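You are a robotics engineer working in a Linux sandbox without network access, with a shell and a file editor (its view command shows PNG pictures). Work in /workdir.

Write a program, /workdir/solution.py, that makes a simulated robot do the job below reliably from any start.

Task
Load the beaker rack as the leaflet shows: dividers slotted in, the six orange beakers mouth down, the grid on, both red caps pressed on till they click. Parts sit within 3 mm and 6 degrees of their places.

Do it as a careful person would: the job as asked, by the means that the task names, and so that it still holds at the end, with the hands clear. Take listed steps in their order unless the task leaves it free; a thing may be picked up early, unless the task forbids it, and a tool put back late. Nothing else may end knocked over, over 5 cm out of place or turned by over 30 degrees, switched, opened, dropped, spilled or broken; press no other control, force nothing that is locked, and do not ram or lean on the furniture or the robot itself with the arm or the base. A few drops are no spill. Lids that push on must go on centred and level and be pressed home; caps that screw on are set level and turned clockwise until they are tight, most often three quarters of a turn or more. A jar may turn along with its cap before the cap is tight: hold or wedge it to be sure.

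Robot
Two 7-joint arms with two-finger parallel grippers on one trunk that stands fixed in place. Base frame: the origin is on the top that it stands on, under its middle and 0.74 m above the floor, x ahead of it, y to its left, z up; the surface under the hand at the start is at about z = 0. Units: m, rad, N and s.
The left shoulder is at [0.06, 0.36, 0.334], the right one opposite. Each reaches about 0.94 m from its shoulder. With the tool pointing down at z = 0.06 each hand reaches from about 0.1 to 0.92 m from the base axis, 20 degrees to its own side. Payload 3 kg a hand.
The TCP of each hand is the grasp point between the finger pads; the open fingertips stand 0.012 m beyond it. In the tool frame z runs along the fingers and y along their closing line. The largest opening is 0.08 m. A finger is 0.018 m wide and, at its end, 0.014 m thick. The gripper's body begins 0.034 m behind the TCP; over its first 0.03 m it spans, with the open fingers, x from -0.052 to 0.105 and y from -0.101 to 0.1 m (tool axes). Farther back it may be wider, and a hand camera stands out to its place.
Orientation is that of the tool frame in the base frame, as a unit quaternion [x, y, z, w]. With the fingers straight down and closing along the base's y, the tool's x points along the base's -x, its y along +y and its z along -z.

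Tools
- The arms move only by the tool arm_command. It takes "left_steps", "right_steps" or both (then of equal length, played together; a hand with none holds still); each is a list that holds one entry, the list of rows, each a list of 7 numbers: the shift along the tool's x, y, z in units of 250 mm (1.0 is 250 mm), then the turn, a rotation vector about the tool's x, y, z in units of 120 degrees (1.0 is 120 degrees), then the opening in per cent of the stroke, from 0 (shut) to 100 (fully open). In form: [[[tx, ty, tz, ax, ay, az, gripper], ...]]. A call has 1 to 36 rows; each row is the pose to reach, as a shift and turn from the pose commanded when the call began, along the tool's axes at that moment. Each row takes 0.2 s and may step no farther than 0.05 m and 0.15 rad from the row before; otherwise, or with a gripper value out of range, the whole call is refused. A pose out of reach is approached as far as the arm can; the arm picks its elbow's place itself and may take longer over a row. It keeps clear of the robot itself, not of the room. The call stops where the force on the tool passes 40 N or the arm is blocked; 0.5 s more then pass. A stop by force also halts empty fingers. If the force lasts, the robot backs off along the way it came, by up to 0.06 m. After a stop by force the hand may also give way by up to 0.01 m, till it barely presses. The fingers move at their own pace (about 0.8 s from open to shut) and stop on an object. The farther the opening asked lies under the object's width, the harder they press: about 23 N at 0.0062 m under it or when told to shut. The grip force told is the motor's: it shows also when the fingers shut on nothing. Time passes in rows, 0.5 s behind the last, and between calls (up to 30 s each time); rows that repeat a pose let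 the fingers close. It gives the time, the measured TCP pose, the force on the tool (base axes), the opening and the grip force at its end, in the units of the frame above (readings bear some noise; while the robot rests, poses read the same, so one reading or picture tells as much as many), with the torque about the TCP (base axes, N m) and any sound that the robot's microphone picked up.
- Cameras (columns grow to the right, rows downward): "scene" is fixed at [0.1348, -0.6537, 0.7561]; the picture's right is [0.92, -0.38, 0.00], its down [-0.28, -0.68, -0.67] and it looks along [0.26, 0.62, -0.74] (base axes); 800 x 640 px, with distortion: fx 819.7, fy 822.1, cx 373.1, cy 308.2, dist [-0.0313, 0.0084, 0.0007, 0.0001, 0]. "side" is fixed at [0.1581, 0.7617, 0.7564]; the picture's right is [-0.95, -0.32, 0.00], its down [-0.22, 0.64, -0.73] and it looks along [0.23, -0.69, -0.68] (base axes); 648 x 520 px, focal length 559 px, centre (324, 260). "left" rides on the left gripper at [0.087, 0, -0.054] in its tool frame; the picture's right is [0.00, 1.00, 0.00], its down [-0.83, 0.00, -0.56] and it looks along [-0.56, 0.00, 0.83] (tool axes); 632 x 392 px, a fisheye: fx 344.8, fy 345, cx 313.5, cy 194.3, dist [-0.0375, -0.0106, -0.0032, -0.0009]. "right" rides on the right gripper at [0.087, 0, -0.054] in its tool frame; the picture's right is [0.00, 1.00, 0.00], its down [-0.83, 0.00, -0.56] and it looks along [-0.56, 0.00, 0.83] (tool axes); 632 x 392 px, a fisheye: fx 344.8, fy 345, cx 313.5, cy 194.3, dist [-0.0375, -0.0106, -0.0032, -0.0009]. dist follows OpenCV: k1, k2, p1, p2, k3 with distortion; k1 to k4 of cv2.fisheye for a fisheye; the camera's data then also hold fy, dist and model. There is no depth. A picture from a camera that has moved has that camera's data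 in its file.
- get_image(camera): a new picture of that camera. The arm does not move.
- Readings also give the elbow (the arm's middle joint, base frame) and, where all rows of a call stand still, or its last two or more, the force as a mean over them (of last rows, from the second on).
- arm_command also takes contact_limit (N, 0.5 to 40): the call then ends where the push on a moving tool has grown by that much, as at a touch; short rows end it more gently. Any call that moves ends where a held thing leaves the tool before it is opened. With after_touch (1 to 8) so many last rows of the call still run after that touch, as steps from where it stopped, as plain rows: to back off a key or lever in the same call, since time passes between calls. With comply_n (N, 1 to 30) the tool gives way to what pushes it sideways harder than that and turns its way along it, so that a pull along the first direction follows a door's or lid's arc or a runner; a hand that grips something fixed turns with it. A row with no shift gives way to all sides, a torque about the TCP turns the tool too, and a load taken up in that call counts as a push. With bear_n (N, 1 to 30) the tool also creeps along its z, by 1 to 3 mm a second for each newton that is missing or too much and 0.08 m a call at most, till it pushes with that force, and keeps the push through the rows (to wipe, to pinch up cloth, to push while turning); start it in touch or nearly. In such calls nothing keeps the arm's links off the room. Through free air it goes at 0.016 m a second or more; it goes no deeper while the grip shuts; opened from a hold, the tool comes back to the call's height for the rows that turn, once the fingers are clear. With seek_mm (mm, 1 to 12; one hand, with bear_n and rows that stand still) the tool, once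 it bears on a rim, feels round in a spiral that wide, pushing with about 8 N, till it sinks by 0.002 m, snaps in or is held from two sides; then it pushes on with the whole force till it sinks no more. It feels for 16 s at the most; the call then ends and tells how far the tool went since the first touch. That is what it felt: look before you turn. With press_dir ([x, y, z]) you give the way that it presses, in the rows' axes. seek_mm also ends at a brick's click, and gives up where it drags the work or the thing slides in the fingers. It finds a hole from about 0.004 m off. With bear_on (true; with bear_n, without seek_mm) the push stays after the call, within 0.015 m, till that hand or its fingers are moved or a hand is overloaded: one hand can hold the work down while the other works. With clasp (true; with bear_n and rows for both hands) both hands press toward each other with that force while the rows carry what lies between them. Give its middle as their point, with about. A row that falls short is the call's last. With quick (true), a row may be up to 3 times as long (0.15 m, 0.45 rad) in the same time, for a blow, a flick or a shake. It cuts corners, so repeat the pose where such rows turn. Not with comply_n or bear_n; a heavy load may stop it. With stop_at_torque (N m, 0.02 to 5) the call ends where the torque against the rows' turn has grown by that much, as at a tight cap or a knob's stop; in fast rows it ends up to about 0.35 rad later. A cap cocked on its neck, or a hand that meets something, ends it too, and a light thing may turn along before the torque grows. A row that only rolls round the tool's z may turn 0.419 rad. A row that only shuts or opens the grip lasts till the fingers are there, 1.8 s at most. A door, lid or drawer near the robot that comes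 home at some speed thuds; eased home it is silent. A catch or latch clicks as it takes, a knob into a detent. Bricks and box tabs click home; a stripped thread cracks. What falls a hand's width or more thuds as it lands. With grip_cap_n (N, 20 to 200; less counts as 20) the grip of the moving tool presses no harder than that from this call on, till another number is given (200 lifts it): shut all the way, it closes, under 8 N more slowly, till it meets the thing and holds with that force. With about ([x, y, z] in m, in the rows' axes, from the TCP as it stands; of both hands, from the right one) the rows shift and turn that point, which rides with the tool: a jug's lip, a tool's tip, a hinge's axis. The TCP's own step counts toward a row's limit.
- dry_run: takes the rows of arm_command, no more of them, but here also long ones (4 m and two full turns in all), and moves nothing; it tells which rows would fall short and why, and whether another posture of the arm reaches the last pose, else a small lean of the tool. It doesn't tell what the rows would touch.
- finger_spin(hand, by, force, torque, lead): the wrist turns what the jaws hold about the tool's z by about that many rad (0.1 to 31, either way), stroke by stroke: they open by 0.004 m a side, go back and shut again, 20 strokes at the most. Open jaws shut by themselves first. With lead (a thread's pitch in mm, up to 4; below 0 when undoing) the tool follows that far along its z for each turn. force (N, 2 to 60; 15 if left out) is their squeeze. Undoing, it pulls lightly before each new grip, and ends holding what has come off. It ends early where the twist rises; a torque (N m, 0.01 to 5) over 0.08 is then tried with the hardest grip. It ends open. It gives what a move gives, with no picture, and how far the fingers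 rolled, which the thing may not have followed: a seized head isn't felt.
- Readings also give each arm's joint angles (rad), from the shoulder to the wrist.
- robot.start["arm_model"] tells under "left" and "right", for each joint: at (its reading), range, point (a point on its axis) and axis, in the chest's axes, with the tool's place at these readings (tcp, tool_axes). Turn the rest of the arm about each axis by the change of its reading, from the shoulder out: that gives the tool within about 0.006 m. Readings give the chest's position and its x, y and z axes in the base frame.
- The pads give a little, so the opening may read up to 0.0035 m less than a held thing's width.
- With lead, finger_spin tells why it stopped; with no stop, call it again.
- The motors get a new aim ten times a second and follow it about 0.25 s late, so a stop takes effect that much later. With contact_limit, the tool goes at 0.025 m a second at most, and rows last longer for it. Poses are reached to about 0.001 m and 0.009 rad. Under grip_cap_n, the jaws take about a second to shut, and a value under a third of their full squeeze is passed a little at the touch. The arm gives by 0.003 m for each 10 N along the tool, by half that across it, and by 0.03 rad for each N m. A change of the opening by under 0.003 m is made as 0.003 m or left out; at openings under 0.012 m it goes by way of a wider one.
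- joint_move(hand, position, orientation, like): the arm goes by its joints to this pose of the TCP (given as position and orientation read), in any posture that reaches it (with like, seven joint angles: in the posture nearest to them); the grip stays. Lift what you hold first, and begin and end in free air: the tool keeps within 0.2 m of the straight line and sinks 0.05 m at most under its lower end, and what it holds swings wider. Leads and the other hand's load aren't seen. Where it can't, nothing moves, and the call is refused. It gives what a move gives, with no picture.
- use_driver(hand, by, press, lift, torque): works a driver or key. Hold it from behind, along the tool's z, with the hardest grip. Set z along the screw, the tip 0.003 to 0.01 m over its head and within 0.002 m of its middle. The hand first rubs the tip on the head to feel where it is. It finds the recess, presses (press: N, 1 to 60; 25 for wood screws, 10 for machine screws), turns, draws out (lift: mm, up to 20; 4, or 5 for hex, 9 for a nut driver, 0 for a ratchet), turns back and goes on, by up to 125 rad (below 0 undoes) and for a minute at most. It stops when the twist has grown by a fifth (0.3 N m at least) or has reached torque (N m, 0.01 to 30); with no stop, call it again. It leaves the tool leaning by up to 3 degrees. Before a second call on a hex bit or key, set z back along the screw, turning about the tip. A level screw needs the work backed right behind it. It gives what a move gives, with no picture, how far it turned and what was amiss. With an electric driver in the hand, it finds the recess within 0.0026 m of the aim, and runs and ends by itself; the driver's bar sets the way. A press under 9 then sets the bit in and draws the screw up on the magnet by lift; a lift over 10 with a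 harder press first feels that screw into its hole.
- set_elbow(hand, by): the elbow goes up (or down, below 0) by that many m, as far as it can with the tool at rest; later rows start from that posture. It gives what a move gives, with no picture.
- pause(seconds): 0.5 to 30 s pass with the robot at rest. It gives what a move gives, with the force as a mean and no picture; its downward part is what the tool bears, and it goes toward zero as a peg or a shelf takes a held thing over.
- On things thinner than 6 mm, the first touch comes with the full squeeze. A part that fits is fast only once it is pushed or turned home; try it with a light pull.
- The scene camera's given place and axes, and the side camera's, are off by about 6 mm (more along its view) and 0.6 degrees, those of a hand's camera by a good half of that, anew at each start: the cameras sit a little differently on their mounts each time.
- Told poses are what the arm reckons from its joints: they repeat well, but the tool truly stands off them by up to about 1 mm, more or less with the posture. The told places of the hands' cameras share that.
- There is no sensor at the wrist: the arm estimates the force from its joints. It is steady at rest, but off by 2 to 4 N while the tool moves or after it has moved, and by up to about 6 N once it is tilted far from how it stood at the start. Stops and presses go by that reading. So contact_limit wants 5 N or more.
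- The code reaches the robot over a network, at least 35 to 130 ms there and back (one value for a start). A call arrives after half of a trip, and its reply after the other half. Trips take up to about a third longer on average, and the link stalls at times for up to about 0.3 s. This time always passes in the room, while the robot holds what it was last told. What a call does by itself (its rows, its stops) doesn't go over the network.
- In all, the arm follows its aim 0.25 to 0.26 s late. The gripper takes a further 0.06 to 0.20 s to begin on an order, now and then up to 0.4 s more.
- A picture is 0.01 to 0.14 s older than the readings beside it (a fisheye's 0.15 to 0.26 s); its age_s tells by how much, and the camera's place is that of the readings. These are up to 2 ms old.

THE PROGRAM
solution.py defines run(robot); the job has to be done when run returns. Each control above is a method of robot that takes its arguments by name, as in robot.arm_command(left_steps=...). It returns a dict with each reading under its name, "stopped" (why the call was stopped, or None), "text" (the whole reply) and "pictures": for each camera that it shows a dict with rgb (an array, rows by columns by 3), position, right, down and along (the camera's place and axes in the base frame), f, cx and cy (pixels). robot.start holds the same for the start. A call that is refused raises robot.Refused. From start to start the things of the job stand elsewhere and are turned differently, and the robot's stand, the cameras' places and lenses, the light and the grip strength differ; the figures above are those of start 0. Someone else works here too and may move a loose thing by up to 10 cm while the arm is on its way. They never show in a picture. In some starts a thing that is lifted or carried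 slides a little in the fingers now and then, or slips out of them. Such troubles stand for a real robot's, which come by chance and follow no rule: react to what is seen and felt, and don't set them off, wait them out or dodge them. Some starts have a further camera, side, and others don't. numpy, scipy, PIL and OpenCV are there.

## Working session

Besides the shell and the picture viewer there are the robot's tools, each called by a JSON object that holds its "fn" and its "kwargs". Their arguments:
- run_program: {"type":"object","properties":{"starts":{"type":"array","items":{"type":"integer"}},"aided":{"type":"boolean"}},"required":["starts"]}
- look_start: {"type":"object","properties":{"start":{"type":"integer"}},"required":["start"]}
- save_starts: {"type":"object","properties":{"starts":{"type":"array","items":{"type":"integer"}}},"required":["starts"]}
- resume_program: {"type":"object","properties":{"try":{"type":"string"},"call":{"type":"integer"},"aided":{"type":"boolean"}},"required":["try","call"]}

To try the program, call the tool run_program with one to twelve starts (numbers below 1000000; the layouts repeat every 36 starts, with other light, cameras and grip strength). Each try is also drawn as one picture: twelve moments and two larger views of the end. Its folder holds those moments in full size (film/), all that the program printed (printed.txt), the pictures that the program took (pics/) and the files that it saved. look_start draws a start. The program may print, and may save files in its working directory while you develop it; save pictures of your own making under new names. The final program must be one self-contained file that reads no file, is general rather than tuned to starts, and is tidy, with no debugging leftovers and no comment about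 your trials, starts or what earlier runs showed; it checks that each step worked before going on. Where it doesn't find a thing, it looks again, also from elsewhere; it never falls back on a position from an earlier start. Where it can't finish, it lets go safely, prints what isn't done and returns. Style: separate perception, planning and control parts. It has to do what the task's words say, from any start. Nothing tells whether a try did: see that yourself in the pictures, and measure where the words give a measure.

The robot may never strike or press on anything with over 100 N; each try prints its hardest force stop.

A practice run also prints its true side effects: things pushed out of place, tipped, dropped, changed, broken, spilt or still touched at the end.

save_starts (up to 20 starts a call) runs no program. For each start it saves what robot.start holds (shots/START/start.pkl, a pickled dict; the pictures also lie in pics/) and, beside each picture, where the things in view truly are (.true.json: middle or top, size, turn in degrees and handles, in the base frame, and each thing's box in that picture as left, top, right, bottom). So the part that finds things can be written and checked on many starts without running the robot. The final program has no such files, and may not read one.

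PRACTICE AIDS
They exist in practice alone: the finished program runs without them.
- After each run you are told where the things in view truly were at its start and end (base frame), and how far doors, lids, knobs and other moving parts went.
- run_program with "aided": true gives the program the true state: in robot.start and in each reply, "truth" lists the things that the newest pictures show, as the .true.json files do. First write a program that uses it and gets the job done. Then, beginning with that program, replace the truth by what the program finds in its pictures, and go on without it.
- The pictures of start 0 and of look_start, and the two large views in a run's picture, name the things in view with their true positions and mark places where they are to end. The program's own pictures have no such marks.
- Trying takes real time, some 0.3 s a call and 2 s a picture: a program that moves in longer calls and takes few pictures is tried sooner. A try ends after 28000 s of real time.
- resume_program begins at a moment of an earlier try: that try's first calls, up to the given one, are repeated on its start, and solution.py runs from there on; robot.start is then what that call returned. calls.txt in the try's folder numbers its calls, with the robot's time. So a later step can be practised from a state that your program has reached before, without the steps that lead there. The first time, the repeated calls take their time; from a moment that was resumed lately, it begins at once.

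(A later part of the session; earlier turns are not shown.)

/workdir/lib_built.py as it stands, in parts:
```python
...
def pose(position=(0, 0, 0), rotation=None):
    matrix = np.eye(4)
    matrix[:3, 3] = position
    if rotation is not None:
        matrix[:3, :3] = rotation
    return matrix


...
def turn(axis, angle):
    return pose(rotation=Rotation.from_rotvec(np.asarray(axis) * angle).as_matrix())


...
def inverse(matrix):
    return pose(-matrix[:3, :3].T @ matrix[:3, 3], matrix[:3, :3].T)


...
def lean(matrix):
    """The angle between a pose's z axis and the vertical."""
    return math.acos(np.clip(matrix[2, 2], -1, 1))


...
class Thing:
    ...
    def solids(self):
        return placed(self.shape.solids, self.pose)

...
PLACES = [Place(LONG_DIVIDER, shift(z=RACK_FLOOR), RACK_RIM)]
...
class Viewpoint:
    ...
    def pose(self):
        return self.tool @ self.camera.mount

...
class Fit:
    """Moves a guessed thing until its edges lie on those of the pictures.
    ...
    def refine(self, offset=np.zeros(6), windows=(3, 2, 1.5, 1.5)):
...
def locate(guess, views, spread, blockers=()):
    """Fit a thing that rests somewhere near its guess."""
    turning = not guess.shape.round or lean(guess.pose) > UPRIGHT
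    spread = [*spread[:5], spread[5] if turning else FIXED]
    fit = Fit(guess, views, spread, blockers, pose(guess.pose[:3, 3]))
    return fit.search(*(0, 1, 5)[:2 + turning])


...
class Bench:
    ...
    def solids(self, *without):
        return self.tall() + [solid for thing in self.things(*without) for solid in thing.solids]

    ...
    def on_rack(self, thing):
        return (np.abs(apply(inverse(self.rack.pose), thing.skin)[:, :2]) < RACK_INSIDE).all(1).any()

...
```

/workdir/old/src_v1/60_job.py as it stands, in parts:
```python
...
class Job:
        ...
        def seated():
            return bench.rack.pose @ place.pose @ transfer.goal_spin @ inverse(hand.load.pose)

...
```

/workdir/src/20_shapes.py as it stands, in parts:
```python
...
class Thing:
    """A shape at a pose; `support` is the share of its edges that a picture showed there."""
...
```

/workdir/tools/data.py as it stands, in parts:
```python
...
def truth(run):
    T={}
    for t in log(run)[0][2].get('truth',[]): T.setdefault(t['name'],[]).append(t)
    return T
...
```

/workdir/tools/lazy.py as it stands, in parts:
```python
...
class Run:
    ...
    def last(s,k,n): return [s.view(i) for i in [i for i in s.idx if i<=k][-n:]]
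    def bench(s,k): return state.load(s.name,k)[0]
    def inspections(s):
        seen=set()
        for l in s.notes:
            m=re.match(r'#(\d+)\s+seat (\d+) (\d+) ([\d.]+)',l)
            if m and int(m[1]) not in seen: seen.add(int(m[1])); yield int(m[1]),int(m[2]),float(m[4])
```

```bash
cd /workdir; cat tools/state.py; cat tools/devlog.py; ls runs | tail -30; cat tmp/n.sh tmp/m.sh; sed -n 1,140p runs/036_start171/notes.txt | cut -c1-170
```

```text
import pickle, lib_built as L
def load(name, call=None):
    if call is None: s=pickle.load(open(f'/workdir/tmp/state_{name}.pkl','rb'))
    else:
        S=pickle.load(open(f'/workdir/runs/{name}/states.pkl','rb')); s=S[max(k for k in S if k<=call)]
    S={x.name:x for x in (L.RACK,L.STAND,L.LEAFLET,*L.ORDER)}
    T=lambda t:L.Thing(S[t[0]],t[1])
    arms={side:L.Arm(s['start'],side) for side in L.SIDES}
    b=L.Bench(L.fixed_solids([a.shoulder for a in arms.values()]))
    b.table,b.bare,b.leaflets,b.rack,b.stand,b.loose=s['table'],s['bare'],[T(t) for t in s['leaflets']],T(s['rack']),T(s['stand']),[T(t) for t in s['loose']]
    b.seated={L.PLACES[k]:v for k,v in s['seated'].items()}; b.unknown_height=0
    P=L.Planner(arms,b); P.shunned=s['shunned']
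    return b,arms,P,s


# ---- development wrapper: records the calls of a try -------------------------
_real_run = run
_NOTES = []
_T0 = __import__("time").time()
np.set_printoptions(precision=1, suppress=True, linewidth=200)


def tw(matrix):
    return "[" + " ".join("%.1f" % v for v in untwist(matrix) * np.repeat([1e3, 57.3], 3)) + "]"


def between(first, second, frame=None):
    frame = first if frame is None else frame
    return tw(inverse(frame) @ second @ inverse(first) @ frame)


def extra(reply):
    usual = ("left", "right", "chest", "time", "pictures", "truth", "text", "stops so far")
    return {k: str(v)[11:62] if k == "stopped" else v for k, v in reply.items() if not k.startswith(usual + ("stopped in",)) and v is not None}


def note(*items):
    def show(t):
        if isinstance(t, Thing):
            return "%s(%.4f %.4f %.4f y%.1f l%.1f s%.2f)" % (t.shape.name, *t.pose[:3, 3], np.degrees(heading(t.pose)), np.degrees(lean(t.pose)), t.support)
        return "%.4g" % t if isinstance(t, float) else str(t)
    _NOTES.append("#%d " % (len(REC.log) - 1) + " ".join(map(show, items)))


class _Recorder:
    def __init__(self, robot):
        self._robot, self.start, self.Refused, self.log = robot, robot.start, robot.Refused, []
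        self.log.append(("start", {}, self._slim(robot.start)))
        globals()["REC"] = self

    def _slim(self, reply):
        out = {k: v for k, v in reply.items() if k != "pictures"}
        out["pictures"] = {c: {k: v for k, v in p.items() if k != "rgb"} for c, p in reply.get("pictures", {}).items()}
        if "truth" in reply:
            self.truth = reply["truth"]
        return out

    def __getattr__(self, name):
        def call(**kw):
            try:
                reply = getattr(self._robot, name)(**kw)
            except self._robot.Refused as e:
                self.log.append((name, kw, {"refused": str(e)}))
                note("REFUSED", str(e)[:200])
                raise
            self.log.append((name, kw, self._slim(reply)))
            if name != "get_image" and extra(reply):
                note("    >", extra(reply))
            return reply
        return call


STATES = {}
SHAPES = {s.name: s for s in (RACK, STAND, LEAFLET, *ORDER)}
RESUME = None
KINDS = None
DROPS = {}   # shape name -> chance per carry
#DROPS#


def snapshot(job):
    b, T = job.bench, lambda t: t and (t.shape.name, t.pose)
    loads = {s: dict(vars(h.load), shape=h.load.shape.name, taken=T(h.load.taken), first=None) for s, h in job.hands.items() if h.load}
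    STATES[len(REC.log) - 1] = dict(
        table=b.table, bare=b.bare, leaflets=[T(t) for t in b.leaflets], rack=T(b.rack), stand=T(b.stand), loose=[T(t) for t in b.loose],
        seated={PLACES.index(p): v for p, v in b.seated.items()}, shunned=list(job.planner.shunned), loads=loads,
        lost={k.name: v for k, v in job.lost.items()}, start={k: v for k, v in REC.start.items() if k in ("arm_model", "chest position", "chest axes")},
        hands={s: (h.camera.mount, h.camera.gains, h.asked) for s, h in job.hands.items()})


def restore(job):
    s, b, T = RESUME, job.bench, lambda t: t and Thing(SHAPES[t[0]], t[1])
    b.table, b.bare, b.leaflets, b.rack, b.stand = s["table"], s["bare"], [T(t) for t in s["leaflets"]], T(s["rack"]), T(s["stand"])
    b.loose, b.seated, b.unknown_height = [T(t) for t in s["loose"]], {PLACES[k]: v for k, v in s["seated"].items()}, 0
    job.planner.shunned, job.lost = s["shunned"], {SHAPES[k]: v for k, v in s["lost"].items()}
    for side, hand in job.hands.items():
        hand.camera.mount, hand.camera.gains, hand.asked = s["hands"][side]
        if side in s["loads"]:
            d = s["loads"][side]
            hand.load = Load(**dict(d, shape=SHAPES[d["shape"]], taken=T(d["taken"])))


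_load = Job.load
Job.load = lambda self, shape: _load(self, shape) if KINDS is None or shape.name in KINDS else None


def run(robot):
    import pickle, traceback
    rec = _Recorder(robot)
    if RESUME:
        rec.start = dict(rec.start, **RESUME["start"], pictures={s: robot.get_image(camera=s)["pictures"][s] for s in SIDES})
        rec.log[0] = ("start", {}, rec._slim(rec.start))
        Job.survey = restore
    try:
        _real_run(rec)
    except Exception:
        note(traceback.format_exc())
        raise
    finally:
        import time
        note("wall %.0f cpu %.0f" % (time.time() - _T0, time.process_time()))
        pickle.dump(rec.log, open("log.pkl", "wb"))
        pickle.dump(STATES, open("states.pkl", "wb"))
        open("notes.txt", "w").write("\n".join(_NOTES) + "\n")


# ---- forced drops, to practise the recoveries ----------------------------------
_follow = Hand.follow
_STATE = {"rng": None, "load": None, "rows": None, "count": {}}


def _dropping(self, poses, **options):
    poses = list(poses)
    if _STATE["rng"] is None:
        _STATE["rng"] = np.random.default_rng(int(1e4 * abs(sum(REC.start["left_position"]) + 7 * sum(REC.start["right_position"]))) + sum(int(p["rgb"].sum()) for p in REC.start["pictures"].values()))
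    rng = _STATE["rng"]
    if self.load is not None and self.load is not _STATE["load"] and self.asked == 0:
        name = self.load.shape.name
        _STATE["load"] = self.load
        fresh = self.load.usual and _STATE["count"].get(name, 0) < DROPS.get("most", 1) and abs(self.pose[2, 3] - self.load.source[2, 3]) < 0.001 and not getattr(self.load, "nudged", False)
        _STATE["rows"] = int(rng.integers(4, 36)) if fresh and rng.random() < DROPS.get(name, 0) else None
    if self.load is None or options:
        _STATE["rows"] = None if "contact_limit" in options else _STATE["rows"]
    if self.load is None or _STATE["rows"] is None or options or self.pose[2, 3] + 0.004 > poses[-1][2, 3] and len(poses) < 7:
        return _follow(self, poses, **options)
    k = _STATE["rows"]
    if k >= len(poses):
        _STATE["rows"] -= len(poses)
        return _follow(self, poses, **options)
    _STATE["rows"] = None
    load = self.load
    _STATE["count"][load.shape.name] = _STATE["count"].get(load.shape.name, 0) + 1
    local, part = inverse(self.pose), poses[:min(k + 3, 34)]
    rows = [[*untwist(local @ p)[:3] / ROW_SHIFT, *untwist(local @ p)[3:] / ROW_TURN, 0 if i < len(part) - 3 else min(100, 100 * (self.width + 0.01) / STROKE)] for i, p in enumerate(part)]
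    self.link.call("arm_command", **{f"{self.side}_steps": [np.array(rows).tolist()]})
    note("FORCED DROP", load.shape.name, self.pose[:3, 3] * 1000)
    self.load = None
    raise Loss(Thing(load.shape, self.pose @ load.pose))


Hand.follow = _dropping
034_start117
034_start118
034_start121
034_start126
034_start130
034_start131
035_start144
035_start147
035_start150
035_start151
035_start155
035_start156
035_start158
035_start159
035_start160
035_start161
035_start163
035_start164
036_start165
036_start168
036_start169
036_start170
036_start171
036_start172
036_start173
036_start174
036_start175
036_start176
036_start177
036_start178
#!/bin/bash
# n.sh RUN [from] [lines]: the notes without routine lines and repeats
grep -v -E "^#[0-9]+ (cal|survey|  confirm|  rack|  elbow|  seat)" /workdir/runs/$1/notes.txt | awk -v f=${2:-0} '{k=substr($1,2)+0} k>=f' | uniq | sed -E "s/'stopped \(left hand\)'.*//; s/short divider/SD/g; s/long divider/LD/g" | cut -c1-${W:-150} | head -${3:-40}
#!/bin/bash
# m.sh RUN [from] [lines]: only the main events
W=${W:-135} /workdir/tmp/n.sh $1 ${2:-0} 2000 | grep -v -E " (load|move|inserted|gripped|mark|clings) |'heard': 'thud'|'stopped': 'row|search" | head -${3:-40}
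#35 cal left rack(0.2278 -0.0173 0.0027 y53.2 l0.1 s0.00) [-1.5 0.7 -1.2 -0.3 0.2 -0.2] 6
#57 cal right rack(0.2273 -0.0175 0.0027 y52.9 l0.1 s0.00) [2.4 0.4 -5.3 -0.1 -0.1 -0.0] 6
#57 survey rack(0.2273 -0.0175 0.0027 y52.9 l0.1 s0.00) divider stand(0.3337 0.2300 0.0000 y0.3 l0.0 s0.65) short divider(0.3340 0.2299 0.0080 y0.1 l0.0 s0.86) short divi
#57 move 6.06 place
#64 pick right long divider(0.3349 0.1782 0.0099 y-0.1 l0.1 s0.97) moved [0.9 0.5 1.9 0.0 -0.0 -0.3] grip [0.0 0.0 49.0 -0.0 -172.0 -0.0]
#67   confirm 213 0.93 [-0.9 -0.2 0.5 -0.0 -0.0 0.1]
#69   confirm 165 0.9 [3.0 -0.4 0.7 -0.3 0.1 -0.1]
#70 gripped 0.0041 24.9
#73   rack 731 0.99 [-0.0 0.2 -0.0 0.0 -0.0 -0.0]
#75   rack 1416 0.98 [0.2 -0.1 0.0 -0.0 0.0 0.0]
#79     > {'stopped': 'row 20 (right hand): the force on the tool changed '}
#79 inserted right True [0.9 -0.1 2.3 -0.2 -0.2 -0.1] [1.0, -1.7, 0.3]
#89   rack 2731 0.89 [-0.2 -0.1 -0.0 0.0 -0.0 -0.0]
#89   seat 0 790 0.86 [1.1 0.3 0.1 0.1 -0.0 -0.1]
#89 move 5.13 place
#98 pick left short divider(0.3346 0.2820 0.0079 y0.2 l0.2 s0.95) moved [0.4 0.1 -0.1 -0.1 0.1 -0.1] grip [27.0 0.0 50.0 -0.0 -156.0 -0.0]
#101   confirm 68 0.96 [-1.4 0.1 -0.1 -0.0 -0.0 -0.1]
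#103   confirm 54 0.93 [-0.0 0.2 -0.2 -0.0 -0.0 -0.0]
#104 gripped 0.0041 24.6
#106   elbow [0.6 0.  0.4 2.3 0.1 1.2 0.3] [1.  0.  0.  2.3 0.2 1.2 0.3] 0.0005681 0.03361
#108   rack 962 0.93 [0.4 -0.3 0.0 -0.0 0.0 0.3]
#110   rack 1855 0.92 [0.1 -0.1 0.0 -0.0 -0.0 -0.0]
#112     > {'stopped': 'row 19 (left hand): the force on the tool changed b'}
#112 inserted left True [0.9 -0.6 1.7 0.2 -0.2 0.3] [-2.8, -1.1, -0.4]
#123   rack 2591 0.91 [0.3 0.3 0.0 -0.0 0.0 0.2]
#123   seat 1 432 0.82 [0.3 0.0 0.4 0.1 0.0 0.4]
#123 move 5.16 place
#130 pick left short divider(0.3347 0.2298 0.0077 y0.2 l0.3 s0.93) moved [0.7 -0.1 -0.3 -0.3 0.1 0.2] grip [27.0 0.0 50.0 -0.0 -156.0 -0.0]
#133   confirm 68 0.96 [-1.2 -0.0 -0.3 -0.0 -0.0 -0.1]
#135   confirm 54 0.94 [-0.0 0.1 -0.5 -0.0 -0.0 -0.1]
#136 gripped 0.0041 24.7
#138   elbow [0.7 0.1 0.4 2.3 0.2 1.2 0.4] [1.1 0.1 0.  2.3 0.2 1.2 0.4] 0.001121 0.03282
#140   rack 879 0.92 [0.0 0.2 0.0 -0.0 0.0 0.0]
#142   rack 1712 0.91 [0.2 -0.1 0.0 0.0 -0.0 -0.0]
#146     > {'stopped': 'row 19 (left hand): the force on the tool changed b'}
#146 inserted left True [0.6 -0.4 1.6 -0.1 -0.2 0.0] [-3.7, -0.1, -0.3]
#157   rack 2321 0.87 [0.5 0.6 0.0 -0.0 0.0 0.0]
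#157   seat 2 529 0.85 [0.8 0.3 0.3 0.2 0.0 0.2]
#157   seat 1 544 0.8 [0.2 -0.0 0.3 0.1 -0.0 0.4]
#157 move 3.64 place
#166   elbow [ 0.2 -0.7  0.6  2.8  0.2  1.7 -0.4] [ 0.8 -0.6  0.   2.8 -0.   1.7 -0. ] 0.00699 0.0255
#170 pick right beaker(0.1748 -0.2407 -0.0007 y0.0 l0.3 s0.98) moved [-0.4 0.0 -0.8 0.2 -0.0 0.0] grip [0.0 0.0 81.0 -0.0 -136.0 -0.0]
#173   confirm 80 0.91 [-0.1 0.1 0.3 0.0 0.1 0.0]
#175   confirm 75 0.97 [-0.0 -0.3 0.1 -0.1 -0.1 -0.0]
#176 gripped 0.0459 20.2
#180   load 66 0.91 [0.4 0.3 0.0 -0.1 0.3 -0.3] 0.6
#180   rack 284 0.87 [-0.8 0.4 -0.0 0.0 -0.0 -0.2]
#182   load 66 0.8 [0.1 -0.2 -0.4 0.0 -0.2 0.2] 0.6
#182   rack 611 0.88 [0.1 -0.1 0.0 0.0 -0.0 -0.1]
#187 inserted right False [-0.1 0.1 1.2 0.1 -0.1 -0.2] [0.0, 1.7, -1.1]
#191   clings 0.58 74
#194   clings 0.58 72
#206   rack 1775 0.66 [0.1 0.6 -0.0 0.0 -0.0 -0.1]
#206   seat 3 175 0.89 [-2.0 0.7 -0.1 -0.1 -0.0 -0.0]
#206 straighten 3 60
#213 pick right beaker(0.1979 0.0038 0.0074 y53.1 l0.1 s0.73) moved [0.3 0.1 -0.0 -0.0 -0.0 0.0] grip [0.0 0.0 74.0 0.0 180.0 0.0]
#216   confirm 59 0.8 [0.4 -0.4 -0.7 -0.3 -0.0 -0.0]
#218   confirm 52 0.63 [0.8 -0.3 -0.4 -0.2 -0.1 -0.0]
#219 gripped 0.0466 20.3
#225   clings 0.26 70
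#234   rack 2040 0.76 [0.1 -0.3 0.0 -0.0 -0.0 0.0]
#234   seat 3 206 0.72 [-0.3 0.8 -0.1 -0.1 -0.0 -0.0]
#234 move 5.33 place
#242   elbow [ 0.9  0.7  0.3  1.4 -0.3  1.  -2.9] [ 1.2  0.7  0.   1.4 -0.   0.9 -3. ] 0.005487 0.02134
#245 pick left beaker(0.3602 -0.3414 -0.0007 y-0.0 l0.2 s1.00) moved [1.0 -0.1 -0.0 -0.0 -0.0 0.0] grip [0.0 0.0 74.0 -0.0 -172.0 -0.0]
#248   confirm 82 0.99 [0.1 -0.3 0.4 -0.2 -0.0 0.0]
#250   confirm 82 0.79 [0.3 -0.2 0.7 -0.1 -0.1 -0.0]
#251 gripped 0.0473 18.6
#255   load 64 0.97 [0.3 -0.2 -0.0 0.1 -0.1 0.1] 1.2
#255   rack 793 0.8 [0.3 -0.1 0.0 -0.0 0.0 0.4]
#257   load 64 0.92 [0.4 -0.1 0.3 0.1 0.7 0.0] 1.8
#257   rack 1397 0.77 [0.1 0.3 -0.0 -0.0 0.0 0.0]
#259 inserted left False [0.1 -0.1 0.7 0.1 0.0 0.3] [-1.1, -0.1, -1.6]
#263   clings 0.29 78
#272   rack 1855 0.84 [0.0 -0.7 -0.0 0.0 -0.0 -0.1]
#272   seat 4 176 0.87 [0.2 0.9 0.0 -0.0 -0.1 0.0]
#272   seat 3 182 0.77 [0.8 -0.2 -0.0 -0.1 -0.0 -0.0]
#272 move 5.56 place
#279 pick left beaker(0.3522 -0.2160 -0.0007 y-0.0 l0.0 s0.98) moved [0.2 0.6 0.2 0.2 0.0 -0.0] grip [0.0 0.0 74.0 0.0 180.0 0.0]
#282   confirm 82 0.89 [0.2 0.1 0.5 0.1 -0.1 0.0]
#284   confirm 82 0.88 [0.2 -0.1 0.5 0.1 -0.1 0.0]
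#285 gripped 0.0466 19.5
#289   load 66 0.79 [0.4 -0.1 5.6 0.1 0.4 0.0] 17.4
#289   rack 473 0.89 [-0.0 0.0 0.0 -0.0 0.0 -0.0]
#291   load 66 0.77 [0.8 -0.1 5.7 0.1 1.3 -0.0] 14.5
#291   rack 859 0.84 [0.1 -0.0 0.0 0.0 -0.0 -0.0]
#294 inserted left False [-0.1 -0.1 0.7 -0.3 -0.1 -0.1] [-2.4, 0.5, -2.2]
#298   clings 0.21 80
#307   rack 1815 0.83 [0.0 -0.3 -0.0 -0.0 0.0 0.0]
#307   seat 5 193 0.76 [-1.1 -0.1 -0.0 -0.0 0.0 -0.0]
#307   seat 3 181 0.82 [0.8 -0.1 -0.0 -0.1 -0.0 -0.0]
#307   seat 4 179 0.78 [-0.0 1.0 0.0 -0.0 -0.0 0.0]
#307 move 5.55 place
#316 pick right beaker(0.5039 -0.3307 -0.0008 y-0.0 l0.3 s1.00) moved [-0.6 1.6 1.6 0.4 0.2 0.0] grip [0.0 0.0 74.0 0.0 180.0 0.0]
#319   confirm 82 1 [-0.1 0.2 0.4 0.1 -0.0 0.0]
#321   confirm 82 0.79 [0.3 0.1 0.6 0.0 -0.0 0.0]
#322 gripped 0.0479 17.8
#326   load 67 0.7 [0.3 -0.2 1.3 0.1 0.1 -0.0] 4.5
#326   rack 472 0.82 [-0.5 0.3 -0.0 0.0 -0.0 -0.3]
#328   load 71 0.65 [0.2 -0.5 0.5 0.1 -2.2 -0.1] 13.6
#328   rack 841 0.78 [0.1 0.0 0.0 -0.0 0.0 0.0]
#330     > {'stopped': 'row 24 (right hand): the force on the tool changed '}
#330 inserted right True [0.2 0.1 1.4 0.1 -0.2 -0.3] [-1.1, 0.0, -0.2]
#333   clings 0.15 82
#342   rack 1232 0.78 [0.1 0.1 -0.0 -0.0 0.0 0.0]
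#342   seat 8 171 0.82 [0.9 1.5 -0.0 0.0 -0.0 0.0]
#342   seat 3 143 0.93 [1.0 -0.3 -0.1 -0.1 -0.0 -0.0]
#342   seat 4 170 0.86 [0.3 1.3 0.0 0.0 -0.0 0.0]
#342   seat 5 90 0.99 [-1.0 -0.1 -0.0 -0.0 0.0 -0.0]
#342 move 5.56 place
#349 pick right beaker(0.4783 -0.1734 -0.0012 y-0.0 l0.2 s1.00) moved [-0.6 0.2 0.2 0.2 0.2 -0.0] grip [0.0 0.0 74.0 0.0 180.0 0.0]
#352   confirm 82 1 [-0.1 0.2 0.9 0.1 0.0 0.0]
#354   confirm 82 1 [-0.0 -0.3 0.9 0.1 0.1 0.0]
#355 gripped 0.0473 19.3
#359   load 63 0.7 [0.1 -0.0 0.7 0.0 0.8 -0.0] 1.5
#359   rack 503 0.8 [-0.3 0.0 -0.0 -0.0 0.0 0.0]
#361   load 64 0.81 [0.2 0.0 0.8 0.0 1.3 -0.0] 3.2
#361   rack 901 0.77 [0.0 -0.1 -0.0 -0.0 0.0 0.0]
#364 inserted right False [-0.3 -0.1 1.0 -0.0 -0.0 -0.1] [-1.4, 1.0, -0.7]
#368   clings 0.26 65
#377   rack 1156 0.53 [-0.4 0.9 0.0 0.0 -0.0 -0.3]
#377   seat 7 203 0.43 [-0.2 1.0 -0.0 -0.1 -0.1 0.0]
#377 SETBACK the beaker is lost [168.6 -52.8 182.2]
#392   rack 2374 0.61 [0.1 0.2 0.0 -0.0 0.0 0.2]
#392 suspect beaker(0.2941 0.1554 0.0484 y-86.1 l87.2 s0.28) 156
#392 suspect beaker(0.1809 -0.0144 0.0403 y61.0 l87.4 s0.19) 232
#392 suspect beaker(0.1771 -0.0112 0.0330 y67.1 l71.0 s0.18) 213
#392 suspect beaker(0.3321 0.1859 0.0396 y-31.4 l81.0 s0.19) 139
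#392 search [158.3 -49.7  30. ] beaker(0.2646 -0.2478 -0.0002 y-0.0 l0.2 s0.94)
#405   rack 2492 0.64 [0.2 -0.1 0.0 -0.0 -0.0 -0.0]
#405 suspect beaker(0.1586 -0.0495 0.0055 y-15.9 l1.5 s0.79) 247
#416   close beaker(0.1586 -0.0488 0.0059 y13.0 l1.3 s0.98) 132
#416 suspect beaker(0.3579 0.2107 0.0418 y-23.6 l103.7 s0.39) 188
#416 suspect beaker(0.1993 -0.0763 0.0341 y-31.6 l65.0 s0.24) 210
#416 suspect beaker(0.3122 0.2036 0.0321 y135.0 l72.1 s0.11) 180
#416 search [200.   0.  30.] beaker(0.2646 -0.2478 -0.0002 y-0.0 l0.2 s0.94) beaker(0.1586 -0.0488 0.0059 y13.0 l1.3 s0.98)
#416 move 5.33 place
#425   elbow [ 0.9 -0.3  0.4  2.6  0.1  0.8 -0.1] [ 1.3 -0.2  0.   2.6 -0.   0.8  0. ] 0.002208 0.01626
#428 pick left beaker(0.1586 -0.0491 0.0060 y13.0 l1.3 s0.78) moved [-0.0 -0.3 0.0 -0.3 0.0 0.0] grip [0.0 0.0 81.0 0.0 180.0 0.0]
#431   confirm 56 0.89 [0.6 0.2 0.2 -0.0 0.0 0.0]
```

```bash
cd /workdir; cat src/50_control.py
```

```text
# =============================================================================
# Control
# =============================================================================

ROWS_PER_CALL = 36
ROW_SHIFT = 0.25
ROW_TURN = 120 * DEGREE
TOUCH = 8
WIDE_SWING = 1.6
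ELBOW_DRIFT = 0.3


class Link:
    """The robot's tools, with the newest readings kept."""

    def __init__(self, robot):
        self.robot = robot
        self.readings = robot.start

    def call(self, tool, **arguments):
        try:
            reply = getattr(self.robot, tool)(**arguments)
        except self.robot.Refused as refusal:
            raise Refusal(f"{tool} was refused: {refusal}") from refusal
        if "left_position" in reply:
            self.readings = reply
        return reply


@dataclass(eq=False)
class Load(Thing):
    """A held thing, with its pose in the tool frame."""

    width: float = 0.0
    source: np.ndarray = None   # the pose of the tool when it was taken
    taken: Thing = None         # how it was meant to sit in the fingers
    first: Sighting = None      # how the hand's own camera saw it then
    usual: bool = True          # whether it was taken upright and from above
    refusals: int = 0

    @property
    def grip(self):
        return Grip(inverse(self.pose), self.width)

    def refused(self, how):
        """Count a failure to get rid of it, and give the setback."""
        self.refusals += 1
        return Setback(f"the {self.shape.name} {how}")


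class Hand:
    """One arm with its gripper and camera."""

    def __init__(self, link, side):
        self.link, self.side = link, side
        self.arm = Arm(link.readings, side)
        self.camera = Camera(link.readings["pictures"][side])
        self.asked = STROKE
        self.load = None
        self.clicked = False

    def reading(self, name):
        return self.link.readings[f"{self.side}_{name}"]

    @property
    def pose(self):
        return pose(self.reading("position"), Rotation.from_quat(self.reading("orientation")).as_matrix())

    @property
    def width(self):
        return self.reading("width")

    @property
    def angles(self):
        return np.array(self.reading("joint angles"))

    @property
    def posture(self):
        """The joint angles for the tool's pose with the elbow up."""
        (angles,), (room,) = self.arm.solve([self.pose])
        return angles if room > -0.08 and abs(angles[6] - self.angles[6]) < math.pi else self.angles

    def check(self, reply, goal):
        """Raise a setback if the load is gone, or the arm ended astray; tell whether a force stopped it."""
        self.clicked |= any(sound in str(reply.get("heard")) for sound in ("snap", "click"))
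        if self.load and ("left the tool" in str(reply["stopped"]) or self.width < 0.5 * self.load.width):
            load, self.load = self.load, None
            raise Loss(Thing(load.shape, self.pose @ load.pose))
        if not reply["stopped"] and np.greater(gap(goal, self.pose), (0.012, 0.08)).any():
            raise Setback(f"the {self.side} arm fell short of its aim")
        return bool(reply["stopped"])

    def follow(self, poses, **options):
        """Go through the poses; tell whether the arm was stopped on the way."""
        poses = list(poses)
        while poses:
            rows, local = [], inverse(self.pose)
            while poses and len(rows) < ROWS_PER_CALL:
                step = untwist(local @ poses[0])
                if np.linalg.norm(step[3:]) > 2.9:
                    break
                rows.append([*step[:3] / ROW_SHIFT, *step[3:] / ROW_TURN, 100 * self.asked / STROKE])
                goal = poses.pop(0)
            steps = {f"{self.side}_steps": [np.array(rows).tolist()]}
            if self.check(self.link.call("arm_command", **steps, **options), goal):
                return True
        return False

    def move(self, poses):
        """Go through the poses in free air, and come to rest."""
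        if self.follow([*poses, poses[-1], poses[-1]]):
            raise Setback(f"the {self.side} arm met something")

    def slide(self, goal, stride=0.025):
        self.move(line(self.pose, goal, stride))

    def trim(self, goal):
        """Slide to the goal, and again while the load is off to a side."""
        for _ in range(4):
            self.slide(goal)
            if np.abs(apply(goal, self.load.skin) - self.held().skin)[:, :2].max() < 0.0006:
                return

    def glide(self, postures):
        """Go by rows along the way that the joints would take from the first posture through the others."""
        self.move([*self.arm.forward(self.arm.sweep(postures))[0]])

    def swing(self, angles):
        """Go by the joints to a posture, or by rows where the robot will not."""
        if abs(angles[0] - self.angles[0]) > WIDE_SWING:
            self.swing((angles + self.angles) / 2)
        goal = self.arm.forward(np.array([angles]))[0][0]
        orientation = Rotation.from_matrix(goal[:3, :3]).as_quat()
        try:
            reply = self.link.call("joint_move", hand=self.side, position=goal[:3, 3].tolist(),
                                   orientation=orientation.tolist(), like=angles.tolist())
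        except Refusal:
            self.glide([self.angles, angles])
            return
        if self.check(reply, goal):
            raise Setback(f"the {self.side} arm met something")

    def feel(self, goal, limit=TOUCH, stride=0.01):
        """Go slowly toward the goal; tell whether something was touched on the way."""
        return self.follow([*line(self.pose, goal, stride), goal, goal], contact_limit=limit)

    def grip(self, opening, **options):
        self.asked = opening
        self.follow([self.pose] * 3, **options)

    def clasp(self, shape):
        """Shut the fingers on a thing; the thin-walled beakers get a gentle grip."""
        self.grip(0, grip_cap_n=20 if shape is BEAKER else 200)

    def release(self, opening):
        self.load = None
        self.grip(opening)

    def snap(self):
        """A picture from the hand's camera, with the camera's pose as the tool's readings give it."""
        picture = self.link.call("get_image", camera=self.side)["pictures"][self.side]
        axes = np.array([picture["right"], picture["down"], picture["along"]]).T
        turned = Rotation.from_matrix(axes @ CAMERA_MOUNT[:3, :3].T).as_matrix()
        return View(self.camera, picture["rgb"], pose(self.reading("position"), turned), self.width)

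    @property
    def cargo(self):
        """The solids of the load in the tool frame."""
        return self.load.solids if self.load else []

    def held(self):
        """The load where it now is."""
        return Thing(self.load.shape, self.pose @ self.load.pose)

    def solids(self, margin):
        return self.arm.solids(self.angles, self.width, margin) + (self.held().solids if self.load else [])


class Pilot:
    """Moves the hands about over the bench, clear of its things and of each other."""

    def __init__(self, hands, bench):
        self.hands, self.bench = hands, bench

    def other(self, hand):
        return self.hands[opposite(hand.side)]

    def airspace(self, hand):
        other = self.other(hand)
        obstacles = [slab(self.bench.height()), *self.bench.tall(), *other.solids(ARM_MARGIN * self.parked(other))]
        return Space(hand.arm, obstacles, max(hand.width, hand.asked), hand.cargo)

    def travel(self, hand, goal):
        """Go by the joints, which is quick but strays a little; with a load or in a tight spot by rows."""
        space = self.airspace(hand)
        route = None if hand.load else space.route(hand.angles, goal)
        for planned, angles in itertools.pairwise([hand.angles, *(route or ())]):
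            if space.free(hand.arm.sweep([hand.angles, angles])).min() < SWING_MARGIN - 0.003:
                self.glide(hand, space, [planned, angles])
            elif np.abs(angles - hand.angles).max() > 0.02:
                hand.swing(angles)
        if route is None:
            route = space.route(hand.posture, goal)
            if route is None:
                raise Impasse(f"the {hand.side} hand has no clear way")
            self.glide(hand, space, [hand.posture, *route])

    def glide(self, hand, space, postures):
        """Go by rows, in which the arm lets its elbow drift."""
        self.raise_elbow(hand, space)
        hand.glide(postures)
        self.raise_elbow(hand, space)

    @staticmethod
    def raise_elbow(hand, space):
        """Bring a drifted elbow back up, if the tool stays about where it is meanwhile."""
        if np.abs(hand.posture - hand.angles).max() > ELBOW_DRIFT:
            angles = np.linspace(hand.angles, hand.posture, 9)
            stray = np.abs(hand.arm.forward(angles)[0] - hand.pose)[:, :3, 3].max()
            note("  elbow", hand.angles, hand.posture, stray, space.free(angles).min())  #DEV
            if stray < 0.025 and space.free(angles).min() > GLIDE_MARGIN:
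                hand.swing(hand.posture)

    @staticmethod
    def parked(hand):
        return gap(hand.pose, parking(hand.arm))[0] < 0.02

    def park(self, hand):
        if not self.parked(hand):
            self.withdraw(hand)
            self.travel(hand, parking(hand.arm))

    def above(self, hand, tool, load=None):
        """The pose from which the hand comes down to this pose of its tool."""
        load = load or hand.load
        return hovering(tool, Space(hand.arm, [], STROKE, load.solids if load else []).skin, self.bench.height())

    def withdraw(self, hand):
        """Rise from among the things."""
        skin, height = self.airspace(hand).skin, self.bench.height()
        if lowest(hand.pose, skin) < height + HEADROOM - 0.005:
            start, top = hand.pose, hovering(hand.pose, skin, height)
            middle = backed_off(start, BACK_OFF)
            hand.move(line(start, middle, 0.008) + line(middle, top, 0.02))

    def look_from(self, hand, tool):
        self.travel(hand, tool)
        hand.move([hand.pose])
        return hand.snap().past(hand.cargo)

    def tour(self, hand, tools):
        """Views from those of the tool poses to which there is a clear way, and back from which as well."""
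        views = []
        for tool, angles in zip(tools, hand.arm.solve(tools)[0]):
            if self.airspace(hand).route(angles, parking(hand.arm)):
                with contextlib.suppress(Impasse):
                    views.append(self.look_from(hand, tool))
        return views

    def look_at(self, hand, points, blockers, distance, count, taken=(), aside=False):
        """Views of the points from several directions."""
        space = self.airspace(hand)
        options = vantages(space, points.mean(0), distance, aside or bool(hand.load))
        if not len(options):
            return []
        blockers = blockers + self.other(hand).solids(0)
        return self.tour(hand, viewpoints(options, space, hand.camera, points, blockers, count, taken))

    def onlooker(self, target, distance):
        """The hand that has the most places to look at the target from, with the other one parked."""
        around = [slab(self.bench.height()), *self.bench.tall()]
        choices = {hand: len(vantages(Space(hand.arm, around), target, distance)) for hand in self.hands.values()}
        hand = max(choices, key=lambda hand: choices[hand] * (1 if self.parked(hand) else 1.5))
        self.park(self.other(hand))
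        self.withdraw(hand)
        hand.asked = STROKE
        hand.move([hand.pose])
        return hand
```

```bash
cd /workdir; export PYTHONPATH=$PYTHONPATH:/workdir:/workdir/tools OMP_NUM_THREADS=1 OPENBLAS_NUM_THREADS=1
cat > tmp/tilt2.py <<'E'
import sys,re; from lazy import *
np.set_printoptions(precision=1,suppress=True,linewidth=200)
TILT=(0.006,0.006,0.002,0.02,0.02,0.04)
for name in sys.argv[1:]:
    r=Run(name); out=[]
    ins={k:p for k,p,_ in r.inspections()}
    for k,pi in ins.items():
        if len(out)>14: break
        try: b=r.bench(k-1)
        except Exception: continue
        V=r.last(k,3); place=L.PLACES[pi]; b.seated[place]=place.pose
        b.loose=[t for t in b.loose if not b.on_rack(t)]
        a=L.locate(b.rack,V,L.SLID,b.solids(b.rack)); t=L.Fit(a,V,TILT,b.solids(b.rack)).refine()
        d=(L.inverse(a.pose)@t.pose)
        out.append('%d:%.2f%+.2f/%.1f'%(k,a.support,t.support-a.support,np.degrees(L.lean(d))))
    print(name[-3:],' '.join(out),flush=True)
E
(python tmp/tilt2.py $(ls runs | grep ^035_) > tmp/t1.txt 2>&1 &) ; time python tmp/tilt2.py $(ls runs | grep ^036_) > tmp/t2.txt 2>&1; sleep 20; cat tmp/t1.txt tmp/t2.txt
```

```text
144 93:0.92-0.00/0.1 131:0.91-0.00/0.0 166:0.90+0.00/0.0 209:0.83+0.00/0.1 247:0.86+0.00/0.1 289:0.85+0.00/0.0 331:0.81+0.01/0.1 373:0.79-0.00/0.1 411:0.75-0.00/0.1 444:0.72+0.00/0.2
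147 91:0.93-0.00/0.1 122:0.88-0.00/0.1 152:0.89-0.00/0.1 205:0.85-0.00/0.0 247:0.79+0.02/0.1 287:0.84+0.00/0.1 326:0.79-0.00/0.1 362:0.74+0.00/0.1 401:0.73-0.00/0.1 486:0.74+0.00/0.1
150 91:0.89+0.00/0.1 128:0.80+0.04/0.1 165:0.73+0.03/0.3 211:0.83+0.01/0.0 252:0.69+0.11/0.1 289:0.75+0.03/0.3 329:0.67+0.05/0.1 371:0.81+0.01/0.0 411:0.75+0.00/0.1 451:0.69+0.02/0.4
151 89:0.91+0.00/0.1 123:0.90+0.00/0.1 156:0.87+0.00/0.1 194:0.87-0.00/0.1 232:0.88+0.00/0.1 269:0.86+0.00/0.1 305:0.84+0.00/0.1 342:0.84+0.00/0.1 380:0.77-0.01/0.1 415:0.76-0.00/0.2
155 170:0.89+0.00/0.0 202:0.88+0.01/0.1 233:0.86+0.01/0.0 281:0.86-0.00/0.1 383:0.82-0.00/0.0 422:0.84+0.00/0.2 462:0.77+0.00/0.2 502:0.77-0.01/0.2 542:0.68+0.00/0.1 574:0.79+0.01/0.1
156 94:0.89+0.00/0.1 128:0.90+0.00/0.1 160:0.85-0.00/0.0 197:0.86+0.01/0.0 233:0.87+0.00/0.0 267:0.86+0.01/0.1 302:0.87+0.00/0.1 342:0.79-0.00/0.0 382:0.76-0.00/0.0 417:0.82+0.01/0.2
158 91:0.91-0.00/0.1 125:0.91-0.00/0.0 160:0.88+0.00/0.0 228:0.86-0.00/0.0 256:0.85+0.00/0.1 295:0.80-0.00/0.1 336:0.56+0.21/1.4 394:0.63+0.20/1.4 457:0.56+0.22/1.4 523:0.61+0.20/1.5 552:0.60+0.20/1.5 586:0.58+0.26/1.5 624:0.80+0.00/0.1 655:0.75+0.00/0.1 683:0.82+0.00/0.1
159 92:0.88+0.00/0.0 132:0.90-0.00/0.1 168:0.86+0.00/0.0 212:0.86+0.00/0.1 242:0.88+0.00/0.0 288:0.84+0.00/0.0 329:0.84-0.00/0.1 369:0.75+0.00/0.1 407:0.73-0.01/0.1 443:0.70+0.00/0.0 493:0.74+0.00/0.3
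160 93:0.90-0.00/0.1 161:0.91-0.00/0.1 192:0.84+0.00/0.1 236:0.85-0.00/0.0 268:0.81-0.01/0.1 320:0.82-0.00/0.1 363:0.87-0.00/0.1 432:0.81-0.00/0.1 472:0.81+0.00/0.1 510:0.74+0.01/0.1 545:0.80+0.01/0.2
161 89:0.90+0.00/0.0 144:0.87+0.02/0.1 196:0.85+0.02/0.1 234:0.82+0.01/0.2 268:0.86-0.00/0.1 308:0.81+0.00/0.0 343:0.78+0.01/0.2 379:0.80-0.00/0.1 416:0.76+0.01/0.1 452:0.72-0.01/0.3
163 89:0.90+0.00/0.1 126:0.89+0.00/0.2 158:0.90-0.01/0.1 209:0.82+0.00/0.1 252:0.79-0.00/0.1 290:0.86-0.01/0.1 324:0.82+0.01/0.1 362:0.79+0.00/0.0 400:0.78+0.01/0.1 432:0.78+0.01/0.3
164 177:0.91+0.00/0.1 212:0.91+0.00/0.1 326:0.89+0.00/0.1 406:0.90-0.00/0.2 445:0.88-0.00/0.2 484:0.80-0.00/0.0 523:0.84-0.00/0.0 562:0.78+0.00/0.1 596:0.76+0.01/0.0 631:0.71+0.00/0.0
165 91:0.91-0.00/0.1 126:0.84+0.06/0.1 162:0.86+0.01/0.2 214:0.66+0.08/0.3 246:0.84-0.01/0.1 289:0.85-0.00/0.2 329:0.77+0.02/0.2 369:0.77+0.01/0.3 405:0.73+0.02/0.2 441:0.72+0.01/0.2 476:0.65-0.01/0.5
168 90:0.84+0.05/0.0 125:0.89+0.00/0.1 157:0.82+0.00/0.1 200:0.80+0.04/0.2 243:0.83+0.00/0.2 277:0.84+0.00/0.1 311:0.80+0.00/0.2 351:0.72+0.01/0.2 386:0.74-0.00/0.2 422:0.81-0.01/0.3
169 88:0.91+0.00/0.0 124:0.92-0.00/0.1 160:0.89+0.00/0.1 202:0.85+0.00/0.1 244:0.86+0.01/0.1 281:0.78+0.01/0.2 318:0.78-0.00/0.0 356:0.77-0.00/0.2 393:0.79+0.00/0.1 426:0.83-0.00/0.1
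170 86:0.87-0.00/0.1 120:0.92-0.00/0.1 155:0.89-0.00/0.1 195:0.86+0.01/0.1 229:0.86-0.01/0.1 266:0.85+0.00/0.2 308:0.83-0.00/0.2 344:0.78-0.00/0.1 386:0.78+0.00/0.1 421:0.76-0.00/0.1
171 89:0.89-0.00/0.0 123:0.90-0.00/0.0 157:0.87+0.01/0.0 206:0.65+0.17/1.4 234:0.76+0.10/1.5 272:0.84+0.00/0.0 307:0.83-0.00/0.2 342:0.78+0.00/0.1 377:0.52+0.26/1.8 461:0.54+0.28/1.5 528:0.53+0.28/1.5 596:0.53+0.29/1.5 661:0.54+0.28/1.5 729:0.57+0.26/1.5 794:0.52+0.29/1.5
172 90:0.87+0.01/0.1 124:0.90+0.00/0.1 158:0.85+0.01/0.2 281:0.83-0.00/0.1 322:0.84+0.01/0.2 361:0.77+0.00/0.1 401:0.80+0.01/0.2 442:0.76+0.01/0.3 479:0.76-0.00/0.1 511:0.77+0.02/0.1
173 91:0.90+0.00/0.0 126:0.88-0.00/0.1 159:0.87-0.00/0.1 203:0.89-0.00/0.0 240:0.89-0.00/0.0 277:0.83+0.00/0.1 313:0.82-0.00/0.1 352:0.77+0.00/0.1 390:0.75-0.00/0.1 425:0.73+0.02/0.3
174 89:0.90+0.00/0.1 121:0.91-0.00/0.0 155:0.87+0.01/0.1 198:0.86-0.00/0.1 232:0.90+0.00/0.1 272:0.88+0.00/0.1 307:0.85+0.01/0.1 388:0.82-0.00/0.1 474:0.76+0.01/0.2 510:0.76-0.00/0.2
175 133:0.89+0.00/0.1 166:0.88+0.01/0.1 198:0.86-0.00/0.1 237:0.93-0.00/0.1 275:0.87+0.00/0.1 311:0.86+0.00/0.0 349:0.82+0.01/0.2 388:0.82+0.00/0.2 422:0.75+0.01/0.2 459:0.76+0.00/0.2
176 93:0.88+0.01/0.2 124:0.92+0.01/0.3 156:0.88+0.01/0.3 211:0.81-0.00/0.2 250:0.79+0.01/0.1 293:0.83+0.02/0.2 336:0.83+0.00/0.1 373:0.80+0.00/0.2 410:0.70+0.01/0.1 447:0.82+0.00/0.3
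177 97:0.90-0.00/0.1 134:0.92-0.00/0.1 168:0.92+0.00/0.1 216:0.87+0.00/0.1 255:0.87-0.00/0.0 293:0.83-0.00/0.0 327:0.82+0.00/0.1 368:0.82+0.00/0.1 405:0.76-0.01/0.1 444:0.82+0.01/0.2
178 92:0.90+0.01/0.1 123:0.87+0.03/0.1 154:0.87+0.00/0.1 198:0.88-0.00/0.1 250:0.86+0.01/0.1 290:0.84+0.00/0.1 332:0.80+0.01/0.2 368:0.77-0.00/0.1 407:0.74+0.01/0.1 444:0.79+0.01/0.3
real	1m21.003s
user	1m18.255s
sys	0m0.615s
```

```bash
cd /workdir; export PYTHONPATH=$PYTHONPATH:/workdir:/workdir/tools OMP_NUM_THREADS=1 OPENBLAS_NUM_THREADS=1
cat > tmp/tilt3.py <<'E'
import sys,re; from lazy import *
np.set_printoptions(precision=1,suppress=True,linewidth=200)
TILT=(0.006,0.006,0.002,0.02,0.02,0.04)
for name in sys.argv[1:]:
    r=Run(name)
    ins={k:p for k,p,_ in r.inspections()}
    for k,pi in list(ins.items())[3:10:3]:
        b=r.bench(k-1)
        V=r.last(k,3); place=L.PLACES[pi]; b.seated[place]=place.pose
        b.loose=[t for t in b.loose if not b.on_rack(t)]
        a=L.locate(b.rack,V,L.SLID,b.solids(b.rack)); truth=L.Fit(a,V,TILT,b.solids(b.rack)).refine()
        out=[]
        for ax,deg in ((L.X,3),(L.X,-3),(L.Y,1.6),(L.Y,-1.6),(L.Y,2.5),(L.Y,-2.5)):
            b.rack=L.Thing(L.RACK,truth.pose@L.turn(ax,np.radians(deg)))
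            B=b.solids(b.rack)
            a=L.locate(b.rack,V,L.SLID,B)
            s=[]
            for g,w in ((a,(3,2,1.5,1.5)),(a,L.WIDE_WINDOWS),(b.rack,L.WIDE_WINDOWS)):
                t=L.Fit(g,V,TILT,B).refine(windows=w); s.append('%.1f'%(np.abs(t.skin-truth.skin).max()*1e3))
            out.append('%.2f:'%a.support+'/'.join(s))
        print(name[-3:],k,'%.2f'%truth.support,'  '.join(out),flush=True)
E
(python tmp/tilt3.py 035_start144 035_start150 035_start158 035_start161 > tmp/t1.txt 2>&1 &) ; time python tmp/tilt3.py 036_start171 036_start165 036_start176 036_start169 > tmp/t2.txt 2>&1; sleep 10; cat tmp/t1.txt tmp/t2.txt; grep -n "RACK" src/20_shapes.py | head -20
```

```text
144 209 0.83 0.40:0.0/0.0/0.0  0.43:0.0/0.0/0.0  0.59:0.0/0.0/0.0  0.58:0.0/0.0/0.0  0.45:0.0/0.0/0.0  0.44:0.0/0.0/0.0
144 331 0.82 0.49:0.0/0.0/0.0  0.45:0.0/0.0/0.0  0.49:0.0/0.0/0.0  0.49:0.0/0.0/0.0  0.41:0.0/0.0/0.0  0.39:0.0/0.0/0.0
144 444 0.72 0.41:0.6/0.5/0.5  0.48:0.2/0.2/0.1  0.59:0.1/0.0/0.0  0.63:0.1/0.0/0.0  0.55:0.2/0.1/0.2  0.57:0.2/0.0/0.0
150 211 0.83 0.50:0.0/0.0/0.0  0.49:0.0/0.0/0.0  0.57:0.0/0.0/0.0  0.60:0.0/0.0/0.0  0.45:0.0/0.0/0.0  0.46:0.0/0.0/0.0
150 329 0.72 0.40:0.2/0.1/0.1  0.40:0.5/0.3/0.3  0.54:0.2/0.2/0.2  0.50:0.4/0.1/0.1  0.47:0.3/0.1/0.1  0.40:0.4/0.2/0.1
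150 451 0.71 0.37:0.3/0.3/0.3  0.43:0.9/0.1/0.1  0.61:0.1/0.1/0.1  0.60:0.2/0.2/0.2  0.57:0.2/0.1/0.1  0.58:0.4/0.2/0.2
158 228 0.86 0.52:0.0/0.0/0.0  0.49:0.0/0.0/0.0  0.61:0.0/0.0/0.0  0.60:0.0/0.0/0.0  0.50:0.0/0.0/0.0  0.48:0.0/0.0/0.0
158 336 0.77 0.42:0.0/0.0/0.0  0.47:0.0/0.0/0.0  0.53:0.0/0.0/0.0  0.58:0.0/0.0/0.0  0.47:0.0/0.0/0.0  0.47:0.1/0.1/0.1
158 523 0.81 0.45:0.0/0.0/0.0  0.51:0.0/0.0/0.0  0.61:0.0/0.0/0.0  0.61:0.0/0.0/0.0  0.51:0.0/0.0/0.0  0.53:0.0/0.0/0.0
161 234 0.83 0.49:0.0/0.0/0.0  0.45:0.0/0.0/0.0  0.66:0.0/0.0/0.0  0.66:0.0/0.0/0.0  0.53:0.0/0.0/0.0  0.54:0.0/0.0/0.0
161 343 0.79 0.38:0.0/0.0/0.0  0.38:0.1/0.1/0.1  0.57:0.0/0.0/0.0  0.57:0.1/0.0/0.0  0.50:0.0/0.0/0.0  0.47:0.2/0.0/0.0
161 452 0.71 0.44:0.2/0.1/0.1  0.42:0.7/0.6/0.6  0.58:0.0/0.0/0.0  0.60:0.1/0.1/0.1  0.50:0.2/0.2/0.2  0.55:0.2/0.2/0.2
171 206 0.82 0.46:0.0/0.0/0.0  0.47:0.0/0.0/0.0  0.57:0.0/0.0/0.0  0.60:0.0/0.0/0.0  0.47:0.0/0.0/0.0  0.49:0.0/0.0/0.0
171 307 0.83 0.39:0.0/0.0/0.0  0.45:0.0/0.0/0.0  0.58:0.0/0.0/0.0  0.60:0.0/0.0/0.0  0.49:0.0/0.0/0.0  0.47:0.0/0.0/0.0
171 461 0.82 0.43:0.0/0.0/0.0  0.50:0.1/0.1/0.1  0.55:0.0/0.0/0.0  0.58:0.0/0.0/0.0  0.48:0.1/0.1/0.1  0.48:0.0/0.0/0.0
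165 214 0.74 0.40:0.2/0.1/0.1  0.39:0.3/0.1/0.1  0.59:0.0/0.1/0.1  0.54:0.1/0.0/0.0  0.49:0.2/0.1/0.1  0.45:0.3/0.1/0.1
165 329 0.80 0.45:0.1/0.2/0.2  0.41:0.0/0.0/0.0  0.56:0.1/0.1/0.1  0.56:0.2/0.0/0.0  0.48:0.2/0.2/0.2  0.50:0.3/0.0/0.0
165 441 0.73 0.40:0.1/0.1/0.1  0.40:0.1/0.1/0.1  0.54:0.1/0.1/0.1  0.54:0.1/0.1/0.1  0.46:0.1/0.1/0.1  0.46:0.1/0.1/0.1
176 211 0.80 0.53:0.1/0.1/0.1  0.54:0.0/0.0/0.0  0.67:0.0/0.0/0.0  0.68:0.0/0.0/0.0  0.55:0.0/0.0/0.0  0.56:0.1/0.0/0.0
176 336 0.83 0.48:0.0/0.0/0.0  0.46:0.1/0.1/0.1  0.69:0.0/0.1/0.1  0.72:0.0/0.0/0.0  0.58:0.1/0.1/0.1  0.58:0.1/0.1/0.1
176 447 0.82 0.45:0.0/0.0/0.0  0.50:0.1/0.2/0.2  0.69:0.1/0.2/0.2  0.71:0.1/0.1/0.1  0.64:0.2/0.2/0.2  0.63:0.2/0.2/0.1
169 202 0.85 0.41:0.0/0.0/0.0  0.39:0.0/0.0/0.0  0.60:0.0/0.0/0.0  0.61:0.0/0.0/0.0  0.46:0.0/0.0/0.0  0.47:0.0/0.0/0.0
169 318 0.78 0.39:0.0/0.0/0.0  0.41:0.0/0.0/0.0  0.54:0.0/0.0/0.0  0.54:0.0/0.0/0.0  0.44:0.0/0.0/0.0  0.45:0.0/0.0/0.0
169 426 0.83 0.56:0.7/0.7/0.7  0.53:0.2/0.1/0.1  0.73:0.1/0.0/0.1  0.71:0.0/0.0/0.0  0.65:0.1/0.1/0.1  0.67:0.1/0.1/0.2
153:RACK_INSIDE = (0.1001, 0.0661)
154:RACK_RIM = 0.0498
155:RACK_FLOOR = 0.0048
172:    outer, inner = (0.1049, 0.0708), RACK_INSIDE
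173:    edges = [prism(rectangle(*outer), (0.0007, RACK_RIM), 0.004),
174:             prism(rectangle(*inner)[::-1], (0, RACK_RIM), 0.004, foot=False)]
177:        edges.append(prism(hole[::-1], (0, RACK_FLOOR), 0.01, foot=False))
178:    solids = [Solid.box((-outer[0], outer[0]), (-outer[1], outer[1]), (0, RACK_FLOOR))]
182:        solids += [Solid.box((sign * inner[0], sign * outer[0]), (-outer[1], outer[1]), (0, RACK_RIM)),
183:                   Solid.box((-outer[0], outer[0]), (sign * inner[1], sign * outer[1]), (0, RACK_RIM)),
257:RACK = rack_shape()
282:PLACES = [Place(LONG_DIVIDER, shift(z=RACK_FLOOR), RACK_RIM)]
283:PLACES += [Place(SHORT_DIVIDER, shift(x, 0, RACK_FLOOR) @ turn(Z, math.pi / 2), RACK_RIM)
285:PLACES += [Place(BEAKER, shift(x, y, RACK_FLOOR), RACK_FLOOR + DIVIDER_HEIGHT)
real	1m43.725s
user	1m40.883s
sys	0m0.411s
```

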